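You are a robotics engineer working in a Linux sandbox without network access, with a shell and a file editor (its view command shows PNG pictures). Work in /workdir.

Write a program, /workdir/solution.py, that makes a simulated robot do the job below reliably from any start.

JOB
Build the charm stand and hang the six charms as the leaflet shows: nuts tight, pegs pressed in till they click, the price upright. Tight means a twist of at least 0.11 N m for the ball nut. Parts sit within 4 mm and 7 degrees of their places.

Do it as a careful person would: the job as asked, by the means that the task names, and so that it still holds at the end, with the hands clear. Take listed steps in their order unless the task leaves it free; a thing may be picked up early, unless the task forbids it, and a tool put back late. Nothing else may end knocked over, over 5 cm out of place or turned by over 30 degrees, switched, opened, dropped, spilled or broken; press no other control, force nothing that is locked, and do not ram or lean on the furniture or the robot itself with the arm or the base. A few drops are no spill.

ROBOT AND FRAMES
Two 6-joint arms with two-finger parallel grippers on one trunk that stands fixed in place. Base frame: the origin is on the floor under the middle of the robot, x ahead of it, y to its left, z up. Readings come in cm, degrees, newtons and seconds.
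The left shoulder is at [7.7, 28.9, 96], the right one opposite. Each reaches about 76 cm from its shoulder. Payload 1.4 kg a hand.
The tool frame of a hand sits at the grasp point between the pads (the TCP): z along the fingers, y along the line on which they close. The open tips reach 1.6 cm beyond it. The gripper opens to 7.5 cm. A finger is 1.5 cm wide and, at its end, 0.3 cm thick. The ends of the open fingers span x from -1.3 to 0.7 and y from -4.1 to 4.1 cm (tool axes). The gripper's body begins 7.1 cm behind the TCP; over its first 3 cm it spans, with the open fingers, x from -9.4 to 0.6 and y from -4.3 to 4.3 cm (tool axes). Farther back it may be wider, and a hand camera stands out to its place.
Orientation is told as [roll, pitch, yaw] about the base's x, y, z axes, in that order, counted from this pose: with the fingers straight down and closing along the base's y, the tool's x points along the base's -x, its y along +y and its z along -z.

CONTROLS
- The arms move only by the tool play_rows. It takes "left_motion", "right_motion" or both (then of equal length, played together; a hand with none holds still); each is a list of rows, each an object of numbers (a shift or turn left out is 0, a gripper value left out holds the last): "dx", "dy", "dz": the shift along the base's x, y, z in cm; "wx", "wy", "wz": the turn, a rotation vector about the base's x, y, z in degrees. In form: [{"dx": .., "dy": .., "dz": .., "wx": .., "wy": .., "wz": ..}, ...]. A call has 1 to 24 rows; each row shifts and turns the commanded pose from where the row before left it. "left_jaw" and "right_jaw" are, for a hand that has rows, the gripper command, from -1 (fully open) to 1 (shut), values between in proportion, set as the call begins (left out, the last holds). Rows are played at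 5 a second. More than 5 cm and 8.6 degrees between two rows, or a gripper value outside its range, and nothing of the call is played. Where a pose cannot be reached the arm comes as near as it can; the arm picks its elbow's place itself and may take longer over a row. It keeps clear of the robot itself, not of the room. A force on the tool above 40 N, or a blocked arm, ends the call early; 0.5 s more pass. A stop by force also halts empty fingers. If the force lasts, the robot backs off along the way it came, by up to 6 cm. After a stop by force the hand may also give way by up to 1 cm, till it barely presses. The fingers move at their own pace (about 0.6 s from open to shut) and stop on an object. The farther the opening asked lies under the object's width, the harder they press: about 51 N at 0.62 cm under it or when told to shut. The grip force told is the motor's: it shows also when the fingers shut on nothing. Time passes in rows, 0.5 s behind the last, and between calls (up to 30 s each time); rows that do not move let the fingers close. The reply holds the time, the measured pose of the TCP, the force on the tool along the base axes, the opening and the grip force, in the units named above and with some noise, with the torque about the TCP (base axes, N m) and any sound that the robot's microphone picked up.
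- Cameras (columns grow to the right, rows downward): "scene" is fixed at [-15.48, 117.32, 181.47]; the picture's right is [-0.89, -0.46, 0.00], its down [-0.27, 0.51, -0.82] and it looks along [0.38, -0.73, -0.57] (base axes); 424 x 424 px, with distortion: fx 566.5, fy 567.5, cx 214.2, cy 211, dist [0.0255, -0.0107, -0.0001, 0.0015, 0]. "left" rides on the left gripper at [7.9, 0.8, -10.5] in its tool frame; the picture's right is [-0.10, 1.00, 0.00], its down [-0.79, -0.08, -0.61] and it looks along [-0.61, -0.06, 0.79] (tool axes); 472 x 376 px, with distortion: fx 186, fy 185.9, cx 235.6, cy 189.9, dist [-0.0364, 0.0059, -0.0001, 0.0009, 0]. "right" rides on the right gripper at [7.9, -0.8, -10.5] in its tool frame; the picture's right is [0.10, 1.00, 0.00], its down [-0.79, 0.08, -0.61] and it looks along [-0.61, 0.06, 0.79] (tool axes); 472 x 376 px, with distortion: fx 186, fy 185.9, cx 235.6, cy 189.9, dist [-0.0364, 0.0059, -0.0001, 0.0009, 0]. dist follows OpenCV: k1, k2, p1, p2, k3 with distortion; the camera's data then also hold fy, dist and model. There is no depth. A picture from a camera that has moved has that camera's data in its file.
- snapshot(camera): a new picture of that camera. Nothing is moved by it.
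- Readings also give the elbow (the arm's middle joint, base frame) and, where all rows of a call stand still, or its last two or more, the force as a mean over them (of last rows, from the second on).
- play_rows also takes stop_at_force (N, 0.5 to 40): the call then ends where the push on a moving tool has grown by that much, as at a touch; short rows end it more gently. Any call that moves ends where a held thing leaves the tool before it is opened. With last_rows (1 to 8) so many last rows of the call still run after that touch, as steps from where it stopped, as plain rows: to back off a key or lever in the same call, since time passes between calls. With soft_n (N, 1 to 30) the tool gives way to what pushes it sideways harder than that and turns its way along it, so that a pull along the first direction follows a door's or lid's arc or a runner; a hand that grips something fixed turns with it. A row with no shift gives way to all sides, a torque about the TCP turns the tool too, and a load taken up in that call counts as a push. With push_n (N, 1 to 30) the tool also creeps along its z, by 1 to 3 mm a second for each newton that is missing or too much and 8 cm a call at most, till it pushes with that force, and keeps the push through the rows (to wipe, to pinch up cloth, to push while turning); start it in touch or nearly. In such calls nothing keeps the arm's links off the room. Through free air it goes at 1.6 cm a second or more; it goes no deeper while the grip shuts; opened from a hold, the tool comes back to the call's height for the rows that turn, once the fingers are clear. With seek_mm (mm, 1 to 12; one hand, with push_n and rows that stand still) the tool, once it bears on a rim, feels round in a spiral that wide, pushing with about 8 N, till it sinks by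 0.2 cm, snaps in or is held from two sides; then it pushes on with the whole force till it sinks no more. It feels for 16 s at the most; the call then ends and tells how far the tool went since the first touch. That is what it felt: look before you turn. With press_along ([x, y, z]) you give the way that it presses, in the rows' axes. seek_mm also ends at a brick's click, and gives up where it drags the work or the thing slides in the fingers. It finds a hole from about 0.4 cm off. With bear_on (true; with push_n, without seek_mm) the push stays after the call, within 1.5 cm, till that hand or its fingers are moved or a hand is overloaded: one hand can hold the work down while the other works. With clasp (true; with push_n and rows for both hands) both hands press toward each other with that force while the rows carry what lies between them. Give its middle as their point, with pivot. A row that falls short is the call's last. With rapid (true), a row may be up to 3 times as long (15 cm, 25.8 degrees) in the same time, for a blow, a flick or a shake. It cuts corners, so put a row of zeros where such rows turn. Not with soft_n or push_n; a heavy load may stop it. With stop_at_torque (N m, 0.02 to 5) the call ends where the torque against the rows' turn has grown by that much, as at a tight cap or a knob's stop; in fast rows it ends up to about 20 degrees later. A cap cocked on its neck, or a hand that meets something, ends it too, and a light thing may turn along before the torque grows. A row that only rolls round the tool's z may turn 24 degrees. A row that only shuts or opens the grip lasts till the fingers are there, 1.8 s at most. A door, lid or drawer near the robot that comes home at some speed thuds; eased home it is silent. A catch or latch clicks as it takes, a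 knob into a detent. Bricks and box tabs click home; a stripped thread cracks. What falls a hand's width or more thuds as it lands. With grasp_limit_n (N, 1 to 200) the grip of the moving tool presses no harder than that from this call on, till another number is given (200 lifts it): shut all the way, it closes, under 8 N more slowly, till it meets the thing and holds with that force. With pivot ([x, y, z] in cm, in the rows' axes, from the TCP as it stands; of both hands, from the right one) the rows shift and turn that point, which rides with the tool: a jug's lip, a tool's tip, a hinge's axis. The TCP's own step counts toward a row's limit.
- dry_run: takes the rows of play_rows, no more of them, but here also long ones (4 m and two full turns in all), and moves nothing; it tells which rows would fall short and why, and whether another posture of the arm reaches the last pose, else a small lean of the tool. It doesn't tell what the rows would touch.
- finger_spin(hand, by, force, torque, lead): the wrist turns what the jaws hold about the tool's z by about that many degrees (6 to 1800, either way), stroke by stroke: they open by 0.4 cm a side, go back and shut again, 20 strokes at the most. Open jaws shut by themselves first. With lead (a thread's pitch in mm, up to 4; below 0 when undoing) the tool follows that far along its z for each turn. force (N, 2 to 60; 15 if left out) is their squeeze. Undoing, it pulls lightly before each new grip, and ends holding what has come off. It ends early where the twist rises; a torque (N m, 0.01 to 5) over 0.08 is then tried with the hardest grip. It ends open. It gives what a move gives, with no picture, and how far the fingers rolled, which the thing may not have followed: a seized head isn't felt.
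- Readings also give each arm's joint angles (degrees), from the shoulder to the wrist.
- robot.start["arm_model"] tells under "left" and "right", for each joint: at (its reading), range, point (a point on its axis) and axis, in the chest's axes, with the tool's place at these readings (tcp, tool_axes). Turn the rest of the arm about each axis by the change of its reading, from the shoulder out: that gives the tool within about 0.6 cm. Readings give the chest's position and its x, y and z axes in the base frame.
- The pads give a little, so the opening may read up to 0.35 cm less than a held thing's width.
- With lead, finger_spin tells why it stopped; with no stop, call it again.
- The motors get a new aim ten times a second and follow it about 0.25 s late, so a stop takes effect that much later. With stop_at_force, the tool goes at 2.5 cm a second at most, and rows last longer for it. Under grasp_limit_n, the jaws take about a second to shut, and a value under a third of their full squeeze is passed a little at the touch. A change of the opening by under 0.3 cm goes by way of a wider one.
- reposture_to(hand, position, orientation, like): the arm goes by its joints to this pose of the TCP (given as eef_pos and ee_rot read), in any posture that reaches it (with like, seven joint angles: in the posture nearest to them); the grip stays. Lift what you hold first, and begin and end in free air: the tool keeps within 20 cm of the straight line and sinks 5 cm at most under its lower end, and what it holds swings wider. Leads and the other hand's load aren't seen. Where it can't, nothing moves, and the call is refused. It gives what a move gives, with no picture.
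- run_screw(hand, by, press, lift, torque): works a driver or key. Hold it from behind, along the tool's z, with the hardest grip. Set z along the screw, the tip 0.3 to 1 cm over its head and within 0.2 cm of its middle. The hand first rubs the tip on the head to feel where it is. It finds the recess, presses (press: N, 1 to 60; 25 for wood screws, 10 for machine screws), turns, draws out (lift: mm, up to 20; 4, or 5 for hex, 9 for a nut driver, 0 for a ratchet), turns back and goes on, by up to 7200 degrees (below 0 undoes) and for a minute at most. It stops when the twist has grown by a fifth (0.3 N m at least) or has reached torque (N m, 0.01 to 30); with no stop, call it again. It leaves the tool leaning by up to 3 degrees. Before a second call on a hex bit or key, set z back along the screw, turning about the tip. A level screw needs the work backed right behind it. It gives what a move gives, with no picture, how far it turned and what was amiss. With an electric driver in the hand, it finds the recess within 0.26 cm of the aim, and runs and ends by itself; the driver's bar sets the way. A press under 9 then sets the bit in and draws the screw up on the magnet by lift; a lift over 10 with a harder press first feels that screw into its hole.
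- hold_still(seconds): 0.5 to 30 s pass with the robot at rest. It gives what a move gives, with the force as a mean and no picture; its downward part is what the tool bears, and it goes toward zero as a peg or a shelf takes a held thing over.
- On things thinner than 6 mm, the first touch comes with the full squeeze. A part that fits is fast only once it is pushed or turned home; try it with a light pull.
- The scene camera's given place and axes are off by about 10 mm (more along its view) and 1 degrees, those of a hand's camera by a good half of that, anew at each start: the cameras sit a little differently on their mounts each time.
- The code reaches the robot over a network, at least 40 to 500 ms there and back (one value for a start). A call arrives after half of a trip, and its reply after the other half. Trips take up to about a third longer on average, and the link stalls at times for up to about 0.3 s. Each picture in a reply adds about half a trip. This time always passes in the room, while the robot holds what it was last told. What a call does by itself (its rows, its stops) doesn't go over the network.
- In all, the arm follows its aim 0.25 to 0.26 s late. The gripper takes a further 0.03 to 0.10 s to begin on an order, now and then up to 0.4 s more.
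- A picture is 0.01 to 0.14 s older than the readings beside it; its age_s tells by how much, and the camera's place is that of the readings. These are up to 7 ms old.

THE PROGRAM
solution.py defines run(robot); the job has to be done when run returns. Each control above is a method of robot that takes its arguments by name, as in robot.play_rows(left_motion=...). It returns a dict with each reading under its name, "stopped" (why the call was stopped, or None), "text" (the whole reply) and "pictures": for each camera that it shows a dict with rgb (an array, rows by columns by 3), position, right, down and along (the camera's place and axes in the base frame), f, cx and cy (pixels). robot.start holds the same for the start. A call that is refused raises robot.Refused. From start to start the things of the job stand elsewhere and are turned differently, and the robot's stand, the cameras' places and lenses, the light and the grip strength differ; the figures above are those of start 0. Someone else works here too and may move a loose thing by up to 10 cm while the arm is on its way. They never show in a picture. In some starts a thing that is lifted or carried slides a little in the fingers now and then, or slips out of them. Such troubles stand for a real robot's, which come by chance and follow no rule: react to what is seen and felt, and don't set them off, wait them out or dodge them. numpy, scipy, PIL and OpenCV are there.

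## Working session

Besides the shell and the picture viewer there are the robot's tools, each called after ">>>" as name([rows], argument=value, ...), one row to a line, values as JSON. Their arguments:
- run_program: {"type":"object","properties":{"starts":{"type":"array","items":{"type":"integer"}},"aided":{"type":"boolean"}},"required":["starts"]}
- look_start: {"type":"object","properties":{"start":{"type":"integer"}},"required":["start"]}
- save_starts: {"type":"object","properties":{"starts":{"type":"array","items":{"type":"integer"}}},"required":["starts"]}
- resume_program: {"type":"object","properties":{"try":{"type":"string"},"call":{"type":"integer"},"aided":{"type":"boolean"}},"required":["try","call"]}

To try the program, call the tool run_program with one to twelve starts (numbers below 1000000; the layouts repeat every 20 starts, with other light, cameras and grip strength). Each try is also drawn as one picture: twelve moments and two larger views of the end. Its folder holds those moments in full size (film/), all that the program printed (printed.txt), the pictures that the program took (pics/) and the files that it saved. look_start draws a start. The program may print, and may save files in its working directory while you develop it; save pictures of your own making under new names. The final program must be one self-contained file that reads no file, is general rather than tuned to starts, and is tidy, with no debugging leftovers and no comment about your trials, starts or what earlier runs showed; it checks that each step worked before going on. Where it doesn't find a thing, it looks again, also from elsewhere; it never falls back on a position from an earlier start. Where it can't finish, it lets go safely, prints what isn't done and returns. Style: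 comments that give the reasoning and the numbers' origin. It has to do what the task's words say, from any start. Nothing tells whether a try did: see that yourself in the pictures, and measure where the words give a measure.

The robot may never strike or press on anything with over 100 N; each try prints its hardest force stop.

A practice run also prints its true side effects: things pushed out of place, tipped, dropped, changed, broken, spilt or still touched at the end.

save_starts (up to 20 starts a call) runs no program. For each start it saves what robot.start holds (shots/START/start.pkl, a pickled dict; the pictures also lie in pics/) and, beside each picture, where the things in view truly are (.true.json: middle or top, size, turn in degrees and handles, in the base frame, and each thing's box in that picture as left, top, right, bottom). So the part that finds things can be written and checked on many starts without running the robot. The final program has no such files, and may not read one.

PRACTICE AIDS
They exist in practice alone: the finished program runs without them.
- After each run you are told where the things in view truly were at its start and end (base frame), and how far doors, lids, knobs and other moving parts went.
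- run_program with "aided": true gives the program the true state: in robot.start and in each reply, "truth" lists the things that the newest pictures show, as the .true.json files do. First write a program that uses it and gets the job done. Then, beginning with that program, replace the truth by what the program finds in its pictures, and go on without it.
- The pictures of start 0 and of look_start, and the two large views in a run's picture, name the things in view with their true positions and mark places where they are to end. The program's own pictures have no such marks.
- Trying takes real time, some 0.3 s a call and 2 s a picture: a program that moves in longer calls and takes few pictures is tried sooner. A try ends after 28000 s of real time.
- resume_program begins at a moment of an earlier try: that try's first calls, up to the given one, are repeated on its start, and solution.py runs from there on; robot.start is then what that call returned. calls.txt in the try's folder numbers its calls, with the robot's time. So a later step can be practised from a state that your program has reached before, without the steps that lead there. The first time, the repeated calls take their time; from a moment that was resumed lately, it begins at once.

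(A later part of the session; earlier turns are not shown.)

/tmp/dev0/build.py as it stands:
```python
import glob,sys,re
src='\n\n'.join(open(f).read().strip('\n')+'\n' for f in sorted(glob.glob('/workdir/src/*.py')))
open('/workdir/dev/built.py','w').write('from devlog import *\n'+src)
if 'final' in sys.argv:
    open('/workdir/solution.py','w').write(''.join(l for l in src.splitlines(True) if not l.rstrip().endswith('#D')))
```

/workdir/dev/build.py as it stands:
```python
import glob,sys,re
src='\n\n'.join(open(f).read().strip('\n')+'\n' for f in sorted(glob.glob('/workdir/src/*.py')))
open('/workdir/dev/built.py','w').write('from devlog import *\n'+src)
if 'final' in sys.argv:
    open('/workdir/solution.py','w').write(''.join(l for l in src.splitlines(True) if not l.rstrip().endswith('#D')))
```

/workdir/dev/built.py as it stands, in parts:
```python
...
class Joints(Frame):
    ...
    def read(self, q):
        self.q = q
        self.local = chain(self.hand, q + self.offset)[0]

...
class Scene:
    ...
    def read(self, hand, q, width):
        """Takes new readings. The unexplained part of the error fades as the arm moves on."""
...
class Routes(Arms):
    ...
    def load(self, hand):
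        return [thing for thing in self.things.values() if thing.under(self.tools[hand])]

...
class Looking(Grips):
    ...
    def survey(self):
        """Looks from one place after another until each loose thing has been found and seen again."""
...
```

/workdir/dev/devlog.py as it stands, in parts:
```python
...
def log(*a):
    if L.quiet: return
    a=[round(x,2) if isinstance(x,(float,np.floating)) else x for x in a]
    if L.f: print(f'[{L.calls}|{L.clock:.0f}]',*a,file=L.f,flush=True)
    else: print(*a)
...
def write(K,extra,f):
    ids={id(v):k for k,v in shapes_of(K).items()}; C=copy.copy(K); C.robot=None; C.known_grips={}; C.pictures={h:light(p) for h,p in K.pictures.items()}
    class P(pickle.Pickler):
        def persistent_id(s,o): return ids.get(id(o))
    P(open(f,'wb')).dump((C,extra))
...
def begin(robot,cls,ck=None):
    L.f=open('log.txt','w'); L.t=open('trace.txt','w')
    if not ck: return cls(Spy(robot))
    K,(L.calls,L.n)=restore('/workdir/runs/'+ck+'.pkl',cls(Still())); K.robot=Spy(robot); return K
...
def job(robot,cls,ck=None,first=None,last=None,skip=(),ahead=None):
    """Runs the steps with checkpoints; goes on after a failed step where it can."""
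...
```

```bash
cd /workdir && ls && wc -l src/*.py && df -h . | tail -1 && cat dev/devlog.py
```

```text
dev
pics
runs
shots
solution.py
src
start0
v
   160 src/10_geometry.py
   142 src/20_shapes.py
   141 src/30_parts.py
   508 src/40_vision.py
    81 src/45_finding.py
   229 src/50_arms.py
   160 src/55_routes.py
   192 src/60_grips.py
   167 src/65_looking.py
   159 src/70_handling.py
   250 src/75_fitting.py
   107 src/80_nuts.py
   118 src/85_pegs.py
   152 src/90_job.py
  2566 total
/dev/vda        252G  5.4G   76G   7% /
import os; os.environ['OPENBLAS_NUM_THREADS']='1'
import numpy as np
np.set_printoptions(precision=2,suppress=True,linewidth=200)
class L: f=None; clock=0.0; calls=0; truth=None; quiet=False
def log(*a):
    if L.quiet: return
    a=[round(x,2) if isinstance(x,(float,np.floating)) else x for x in a]
    if L.f: print(f'[{L.calls}|{L.clock:.0f}]',*a,file=L.f,flush=True)
    else: print(*a)
import cv2,pickle,time
L.n=0
def show(K,pic,sc=2):
    if L.quiet: return
    L.n+=1
    log('LOOK',L.n,pic.hand,' '.join(f'{t.name.replace(" ","")}:{t.agreement:.2f}/{t.seen}' for t in K.things.values() if t.seen>5 and (t.agreement<0.6 or t.under(K.tools['left']) or t.under(K.tools['right']))))
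    if not L.f: return
    im=cv2.resize((pic.rgb[:,:,::-1]*255).astype(np.uint8),None,fx=sc,fy=sc,interpolation=cv2.INTER_CUBIC)
    th=list(K.things.values())+K.fingers['left']+K.fingers['right']; m=K.marks(pic,th)
    if len(m):
        uv,n,*_=K.linearise(pic,th,m); o,w,v=pic.match(m,uv,n,np.ones(len(m)))
        for u,k,ww,vv in zip(uv,m[:,11],w,v): cv2.circle(im,tuple(np.int32((u+.5)*sc*16-8)),9,(0,255,0) if ww>.2 else (0,0,255) if vv and k==0 else (255,128,0),-1,cv2.LINE_AA,4)
    os.makedirs('o',exist_ok=True); cv2.imwrite(f'o/{L.n}.jpg',im[::-1,::-1],[cv2.IMWRITE_JPEG_QUALITY,88])
class Spy:
    """Counts and logs the robot's calls."""
    def __init__(s,robot): s.r=robot; s.start=robot.start; s.Refused=robot.Refused; s.last=robot.start; L.truth=robot.start.get('truth')
    def __getattr__(s,name):
        def call(**k):
            try: r=getattr(s.r,name)(**k)
            except s.Refused as e: log('REFUSED',name,str(e)[:200]); raise
            L.calls+=1; L.clock=r.get('clock',L.clock); L.truth=r.get('truth') or L.truth
            if 'clock' in r: s.last=r
            extra=[l for l in r['text'].split('\n') if l and not l.startswith(('clock','left_','right_','chest','stops so far')) and 'joints allow' not in l]
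            if extra and name!='snapshot': log('  !!',name,' | '.join(extra)[:400])
            return r
        return call
import copy,traceback,sys
def shapes_of(K): return {**K.shapes,'F0':K.fingers['left'][0].shape,'F1':K.fingers['left'][1].shape,'F2':K.fingers['right'][0].shape,'F3':K.fingers['right'][1].shape,'palm':K.tools['left'].shape,'fore':K.forearm,'wrist':K.wrist}
def light(p):
    p=copy.copy(p); p.maps={}; p.tint=p.rgb=None; return p
def write(K,extra,f):
    ids={id(v):k for k,v in shapes_of(K).items()}; C=copy.copy(K); C.robot=None; C.known_grips={}; C.pictures={h:light(p) for h,p in K.pictures.items()}
    class P(pickle.Pickler):
        def persistent_id(s,o): return ids.get(id(o))
    P(open(f,'wb')).dump((C,extra))
def restore(f,fresh):
    S=shapes_of(fresh)
    class U(pickle.Unpickler):
        def persistent_load(s,k): return S[k]
    K,extra=U(open(f,'rb')).load(); K.__class__=type(fresh)
    for k,v in fresh.__dict__.items(): K.__dict__.setdefault(k,v)
    K.shapes=fresh.shapes
    if K.motors is fresh.motors: K.motors=dict(K.q)
    return K,extra
class Still:
    class Refused(Exception): pass
    def __init__(s,st=0): s.start=pickle.load(open(f'/workdir/shots/{st}/start.pkl','rb'))
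    def reposture_to(s,**k): raise s.Refused()
def dump(K,pic):
    if L.f:
        os.makedirs('o',exist_ok=True); p=copy.copy(pic); p.maps={}; p.tint=None; p.rgb=(pic.rgb*255+.5).astype(np.uint8); write(K,(p,L.truth),f'o/{L.n+1}.pkl')
def save(K,tag): write(K,(L.calls,L.n),f'ck_{tag}.pkl'); log('CHECKPOINT',tag,'call',L.calls)
def begin(robot,cls,ck=None):
    L.f=open('log.txt','w'); L.t=open('trace.txt','w')
    if not ck: return cls(Spy(robot))
    K,(L.calls,L.n)=restore('/workdir/runs/'+ck+'.pkl',cls(Still())); K.robot=Spy(robot); return K
def trace(K,hand,aim,n):
    if L.f:
        import built; A=built.chain(hand,aim)[0]; B=built.chain(hand,K.q[hand])[0]
        print(f'[{L.calls}|{L.clock:.0f}]',hand,n,'aim',A[:3,3],'miss',B[:3,3]-A[:3,3],'dq',K.q[hand]-aim,'q',K.q[hand].round(),'w',K.width[hand],file=L.t,flush=True)
def truth(name): return [(*t['centre'],t['yaw'],t['tilt']) for t in L.truth or [] if name in t['name']]
def guarded(f):
    def run(robot):
        try: f(robot)
        except Exception: log('CRASH',traceback.format_exc()[-900:])
    return run
def soft(f,*a,**k):
    import built
    try: return f(*a,**k)
    except built.Failed as e: log('failed:',str(e)[:100])
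def tell(K,tag,*names):
    K.robot.snapshot(camera='scene'); log(tag,*[truth(n) for n in names])

def job(robot,cls,ck=None,first=None,last=None,skip=(),ahead=None):
    """Runs the steps with checkpoints; goes on after a failed step where it can."""
    import built
    K=begin(robot,cls,ck)
    if not ck: K.survey(); save(K,'survey')
    if ahead: ahead(K)
    on=first is None
    for what,step,*args in K.steps():
        on=on or what==first
        if not on or what.startswith(tuple(skip)): continue
        t=time.time(); log('STEP',what)
        try: K.attempt(step,*args); log('DONE',what,round(time.time()-t),'s'); save(K,what.replace(' ','_'))
        except (built.Failed,KeyError) as e:
            log('GAVE UP',what,repr(e))
            if what in ('left post','right post','rail') or any(K.load(h) for h in built.HANDS): break
        if what==last: break
    for h in built.HANDS: soft(K.park,h)
    K.glance(); K.robot.snapshot(camera='scene')
    for t in L.truth or []: log('END',t['name'],t['centre'],t['yaw'],t['tilt'])
    return K
```

```bash
cd /workdir && cat src/90_job.py src/85_pegs.py
```

```text
# ---------------------------------------------------------------- the job

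DROP = RING - 0.24 - 0.4  # a ring of 0.24 cm wire sinks by this much onto a peg of 0.4 cm radius
REACH = 75.0  # from an arm's base; beyond this its elbow is too nearly straight to press a peg in


class Job(Pegs):
    """The leaflet's steps."""

    def hang(self, name, seat):
        """Threads the ring over the peg's head, which leaves 4 mm all round, and lowers it on the shaft."""
        # If no grip does for both ends, the ring may also go on a little askew.
        starts = [] if self.holder(name) else self.starts(name)
        for turn in (0, 12, -12, 22, -22):
            askew = seat._replace(local=seat.local @ pose(R=rot(turn * Z)))
            if cheapest(starts, self.end_holds(name, askew, slack=1.2)):
                break
        else:
            askew = seat
        seat = askew
        hold = self.fetch(name, seat, slack=1.2)
        hand = hold.hand
        self.hover(name, seat)
        for height in (0.7, -1.3):
            self.settle(hand, self.tool_for(name, seat, height), 0.15)
            self.jostle(self["rail"], 0.1)
            self.loosen(name, 0.3)
            self.glance()
            log("  ring", self.offsets(name, seat).ravel())  #D
        self.settle(hand, self.tool_for(name, seat, -seat.depth), 0.2)
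        self.jostle(self["rail"], 0.1)
        self.loosen(name, 0.3)
        self.glance()
        offset = (inv(self.goal(seat)) @ self[name].pose)[:3, 3]
        log("  ring", offset)  #D
        if abs(offset[0]) > 0.8 or norm(offset[1:]) > 0.7:
            raise Failed("the ring isn't round the peg")
        seat = seat._replace(local=shifted(seat.local, -DROP * Z))
        self.settle(hand, shifted(self.goal(seat), 0.1 * Z) @ inv(self[name].local), 0.15, 2)
        self.let_go(name, seat, hold, slack=1.2)

    def crown(self, seat):
        """The lower finger is under the header, so that is let go with its dowels half in."""
        hold = self.fetch("header", seat, lift=1.0, slack=0.4)
        hand = hold.hand
        self.hover("header", seat)
        error = self.enter("header", seat, self.peck)
        self.move(hand, self.tool_for("header", seat, -0.95, error), pace=0.4, free=False)
        self.let_go("header", seat, hold, slack=0.9, short=0.2)

    def stretch(self, T):
        """With the plinth at T: how far a hand has to reach for the head of the outermost peg on the other's side."""
        return max(norm((apply(T, (POST_X + PEG_END - 1.5, -SIDE[hand] * peg_y(0), 0)) - arm_base(hand))[:2]) for hand in HANDS)

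    def better_places(self):
        """Poses, the best first, to which the stand can slide and be easier to reach."""
        plinth = self["plinth"]
        here = plinth.pose
        others = Obstacles(self.fixed[2:] + [(t.shape, t.pose) for t in self.things.values() if not t.under(plinth)])
        least = others.room([(plinth.shape, here)], 1.3) - 0.1
        places = [flat(here[0, 3] + dx, here[1, 3] + dy, heading(here) + turn)
                  for dx in range(-12, 4) for dy in range(-12, 13) for turn in range(-12, 13, 3)]
        costs = np.array([max(self.stretch(T), REACH - 3) + 0.2 * norm(gap(T, here) * np.array([1, 0.3])) for T in places])
        for i in np.argsort(costs)[:(costs < self.stretch(here) - 0.5).sum()]:
            if all(others.room([(plinth.shape, between(here, places[i], share))], 2) > least for share in (1, 0.7, 0.4, 0.2)):
                yield places[i]

    def draw_near(self):
        """Slides the stand by one of its posts to where both hands reach it well."""
        plinth = self["plinth"]
        if self.stretch(plinth.pose) < REACH:
            return
        for goal, name in itertools.product(itertools.islice(self.better_places(), 5), set(POSTS) & set(self.homes)):
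            low = [grip for grip in self.grips(name) if grip.pose[2, 3] < 7]
            places = [T @ self.homes[name] for T in (plinth.pose, goal)]
            ends = self.holds(name, places[0], 0 * Z, low)
            pair = cheapest(ends, [hold for hold in ends if leeway(self.aim_at(hold.hand, places[1] @ hold.turn @ hold.grip.pose)) > 8])
            if pair:
                break
        else:
            return
        hold, log_from = pair[0], plinth.pose  #D
        hold = pair[0]
        hand = hold.hand
        self.park(OTHER[hand])
        self.grab(name, hold, 200)
        grip = inv(self[name].pose) @ self.tools[hand].pose
        # The tenon's play lets the plinth trail by some degrees, which the second pull makes up for.
        for _ in range(2):
            self.move(hand, goal @ self.homes[name] @ grip, pace=0.8, free=False)
            T = self.tools[hand].pose @ inv(grip) @ inv(self.homes[name])
            self.put("plinth", None, flat(*T[:2, 3], heading(T)), 0.3 * ON_TABLE)
            A = carry(self.homes[name])[:, 5:] * 4
            self.cov[plinth.rows, plinth.rows] += A @ A.T
            self.glance()
            grip = inv(plinth.pose @ self.homes[name]) @ self.tools[hand].pose
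        self.leave(hand, hold.approach)
        self.glance()
        log("DRAWN", log_from[:2, 3], heading(log_from), goal[:2, 3], heading(goal), plinth.pose[:2, 3], heading(plinth.pose), truth("plinth"))  #D

    def recover(self):
        """Gets both hands clear after a step has gone wrong, and looks round."""
        for hand in HANDS:
            self.ease(hand)
            for thing in self.load(hand):
                if self.width[hand] < self.held[hand] - 0.4:
                    self.forget(thing.name)
            if not self.load(hand) and self.width[hand] > 0.3:
                self.jaws(hand, max(self.opening[hand], self.width[hand] + GAP * (self.opening[hand] == 0)), grasp_limit_n=200)
        self.busy.clear()
        for hand in list(self.exits):
            with contextlib.suppress(Failed):
                self.move(hand, shifted(self.tools[hand].pose, self.exits.pop(hand)))
        self.rest()
        for thing in self.things.values():
            if thing.parent is None:
                self.jostle(thing, 0.3)
        for hand in HANDS:
            self.look(hand, wary=True)
        for hand in HANDS * 2:
            with contextlib.suppress(Failed):
                self.park(hand)
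        for hand in HANDS:
            self.look(hand, wary=True)

    def attempt(self, step, *args):
        for tries in range(3, -1, -1):
            try:
                return step(*args)
            except Failed as why:
                log("FAILED", step.__name__, args[:1], why, traceback.format_exc()[-500:])  #D
                if not tries:
                    raise
                self.recover()

    def steps(self):
        """Each step's name, method and arguments, in the leaflet's order."""
        yield "left post", self.install, "post 0", post_seat(1)
        yield "stand within reach", self.draw_near
        yield "right post", self.install, "post 1", post_seat(-1)
        yield "rail", self.bridge, "rail", rail_seat(*POSTS)
        nuts = sorted(("nut 0", "nut 1"), key=lambda name: -self[name].pose[1, 3])
        for name, side in zip(nuts, (1, -1)):
            yield name + " started", self.start_nut, name, nut_seat(side)
            yield name + " tight", self.tighten, name
        yield "price", self.install, "price", price_seat()
        for i in range(6):
            yield "stand within reach", self.draw_near
            yield f"peg {i + 1}", self.press_peg
        for i, name in enumerate(CHARMS):
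            yield name, self.hang, name, charm_seat(i)
        yield "header", self.crown, header_seat()
# ---------------------------------------------------------------- the pegs
# A peg clicks at 10 to 15 N, but the stand slides at 1.3 N. So the other hand lays its shut
# fingers over the rail's rear edge and presses back and down by as much as the peg is pushed.

PUSHES = (14, 18, 23, 28)


def peg_dislike(hand, poses):
    """A peg is held with the fingers as nearly along it as can be, and the hand tilted to its own side."""
    return 3 * (1 - poses[..., 0, 2]) + 2 * np.abs(poses[..., 2, 1] + 0.8 * SIDE[hand])


class Pegs(Nuts):
    """Presses the pegs in."""

    def hook(self, name, seat, hand, T):
        """The cost, pose and point of touch of the hand that backs the rail, while hand has the peg home at T."""
        other, rail = OTHER[hand], self["rail"]
        presser = []
        for shift in (0 * X, (PIN + 1.5) * self.outward(seat)):
            presser += self.arm(hand, self.aim_at(hand, shifted(T, shift)), 3.4) + [(self[name].shape, shifted(self.goal(seat), shift))]
        presser, beam = Obstacles(presser), Obstacles([(rail.shape, rail.pose)])
        things = Obstacles(self.fixed + [(t.shape, t.pose) for t in self.things.values() if t not in (rail, self[name])])
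        found = []
        for aside, yaw, lean, roll in itertools.product(range(-1, 7), range(20, 71, 10), range(40, 71, 5), (-30, 0, 30)):
            edge = np.array([0.9, seat.local[1, 3] + SIDE[other] * aside, RAIL_HEIGHT])
            G = tool(edge, -SIDE[other] * yaw, lean, SIDE[other] * roll) @ pose((-0.7, 0, 0.3))
            spare = leeway(self.aim_at(other, rail.pose @ G))
            if spare > 6:
                # A touch beside the peg turns the stand, and fingers that cross the edge steeply hold best.
                slope = math.degrees(math.atan2(-G[2, 2], G[0, 2]))
                found.append((0.7 * abs(aside) + 0.1 * abs(slope - 55) + 0.01 * abs(roll) + strain(spare), G, edge))
        for cost, G, edge in sorted(found, key=lambda f: f[0]):
            bodies = self.arm(other, self.aim_at(other, rail.pose @ G), 0)
            if presser.room(bodies, 2) > 1.3 and things.room(bodies) > 0.6 and beam.room(bodies[:3]) > 0.9:
                return cost, G, edge
        return np.inf, None, None

    def peg_plan(self, seat, hand):
        """The cost of this hand's doing a hole while the other backs the rail, and the peg to take for it."""
        spare = [name for name in RACKS["peg rack"] if name not in self.homes]
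        spare = [name for name in spare if self.holder(name)] or sorted(spare, key=lambda name: -SIDE[hand] * self[name].pose[1, 3])
        ends = self.end_holds(spare[0], seat, hands=[hand], dislike=peg_dislike)
        for name in spare if ends else ():
            starts = [Hold(0, hand, grip, None, None) for grip in self.grips(name)]
            pair = cheapest(starts if self.holder(name) else self.holds(name, self[name].pose, LIFT, hands=[hand]), ends)
            if pair:
                T = self.goal(seat) @ pair[1].turn @ pair[1].grip.pose
                return pair[0].cost + pair[1].cost + self.hook(name, seat, hand, T)[0], name, hand
        return np.inf, "", hand

    def next_hole(self):
        """The seat, peg and hand to go on with. A hand reaches only some pegs, so what only one can do comes first."""
        done = [self.homes[name][1, 3] for name in RACKS["peg rack"] if name in self.homes]
        seats = [peg_seat(i) for i in range(6) if peg_y(i) not in done]
        plans = [(sorted(self.peg_plan(seat, hand) for hand in HANDS), seat) for seat in seats[:1] + seats[1:][-1:]]
        log("  peg plans", [[(round(float(c), 1), n, h) for c, n, h in p] for p, _ in plans])  #D
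        ((cost, name, hand), _), seat = max(plans, key=lambda plan: (min(plan[0][1][0], 20), plan[0][0][0]))
        if not np.isfinite(cost):
            raise NoWay("out of reach")
        return seat, name, hand

    def press_peg(self):
        seat, name, hand = self.next_hole()
        hold = self.fetch(name, seat, hands=[hand], dislike=peg_dislike)
        hand, other, rail = hold.hand, OTHER[hold.hand], self["rail"]
        _, G, edge = self.hook(name, seat, hand, self.tool_for(name, seat, -PIN))
        if G is None:
            raise Failed("no room to back the rail")

        def press(force):
            out = self.outward(seat)
            self.push({hand: (-force * out, apply(self[name].pose, PIN * X)),
                       other: (force * (out - Z), apply(rail.pose, edge))}, postures)
            self.jostle(rail, 0.2)
            self.loosen(name, 0.3)

        def unhook():
            self.ease(hand, other)
            self.move(other, shifted(self.tools[other].pose, 2.2 * Z))

        def probe(name, seat, error):
            """At half the force that makes it click, the pin is a third of the way in."""
            self.move(hand, self.tool_for(name, seat, -0.6, error[0]), pace=0.4, free=False)
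            self.jostle(rail, 0.3)
            self.glance()
            log("  touched", self.offsets(name, seat).ravel())  #D
            self.settle(other, rail.pose @ G, 0.2, 2)
            postures.update(self.q)
            press(7)
            self.glance()
            offsets = self.offsets(name, seat)
            sunk = ((offsets - error) @ self.outward(seat) < -0.3) | ("snap" in self.sounds)
            if not sunk.all():
                unhook()
                self.move(hand, shifted(self.tools[hand].pose, 1.2 * self.outward(seat)), pace=0.5)
                self.jostle(self["plinth"], 0.4)
                self.rest()
                self.glance()
            return sunk, offsets

        self.travel(hand, self.tool_for(name, seat, 2.0))
        self.look(hand)
        self.exits[hand] = 2 * self.outward(seat)
        self.travel(other, shifted(rail.pose @ G, 2.2 * Z), 0.01)
        self.look(other)
        self.exits[other] = 2.2 * Z
        self.sounds, postures = "", {}
        self.enter(name, seat, probe)
        for force in PUSHES:
            if "snap" not in self.sounds:
                press(force)
                log("  pressed", force, self.sounds)  #D
        unhook()
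        if "snap" not in self.sounds:
            raise Failed("it doesn't click")
        self.let_go(name, seat, hold)
        self.put(name, rail, seat.local, SEATED * 0.5)
```

```bash
cd /workdir && python3 - <<'E'
import sys; sys.path.insert(0,'/workdir/dev')
s=open('dev/devlog.py').read()
s=s.replace("def job(robot,cls,ck=None,first=None,last=None,skip=(),ahead=None):","def job(robot,cls,ck=None,first=None,last=None,skip=(),ahead=None,limit=1e9):")
s=s.replace("    K=begin(robot,cls,ck)\n    if not ck: K.survey()","    t0=time.time(); K=begin(robot,cls,ck)\n    if not ck: K.survey()")
s=s.replace("        if what==last: break\n","        if what==last or time.time()-t0>limit: break\n")
s=s.replace("log('DONE',what,round(time.time()-t),'s')","log('DONE',what,round(time.time()-t),'s cpu',round(time.process_time()))")
open('dev/devlog.py','w').write(s)
E
cat > solution.py <<'E'
import sys; sys.path.insert(0,'/workdir/dev')
from built import *
@guarded
def run(robot):
    st=int(os.getcwd().split('start')[-1].split('/')[0]) if 'start' in os.getcwd() else -1
    x=[t for t in robot.start['truth'] if 'plinth' in t['name']]
    k=int(round(abs(x[0]['centre'][0]*10))) if x else 0
    print(os.getcwd(),k)
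    job(robot,Job,skip=() if k%3==0 else ('nut',),limit=3600)
E
python3 dev/build.py; grep -n "^import\|^from" dev/built.py; ls runs | tail -5; rm -rf runs/*/pics; cat runs/032*/printed.txt | head -5; python3 - <<'E'
import json,glob
for st in range(20):
    d=json.load(open(glob.glob(f'/workdir/shots/{st}/pics/*scene*.true.json')[0]))
    if isinstance(d,dict): d=d.get('things',d)
    x=[t for t in d if 'plinth' in t['name']]
    k=int(round(abs(x[0]['centre'][0]*10))); print(st,k,k%3,end=' | ')
E
```

```text
1:from devlog import *
2:import contextlib
3:import itertools
4:import math
5:import re
6:from collections import namedtuple
8:import cv2
9:import numpy as np
10:from scipy.optimize import linear_sum_assignment
11:from scipy.sparse.csgraph import dijkstra
12:from scipy.spatial import ConvexHull
13:from scipy.spatial.transform import Rotation
030_start13
030_start2
030_start7
031_start2
032_start7
0 651 0 | 1 548 2 | 2 592 1 | 3 634 1 | 4 445 1 | 5 569 2 | 6 562 1 | 7 594 0 | 8 568 1 | 9 612 0 | 10 603 0 | 11 628 1 | 12 621 0 | 13 557 2 | 14 555 0 | 15 660 0 | 16 592 1 | 17 539 2 | 18 653 2 | 19 614 2 | 
```

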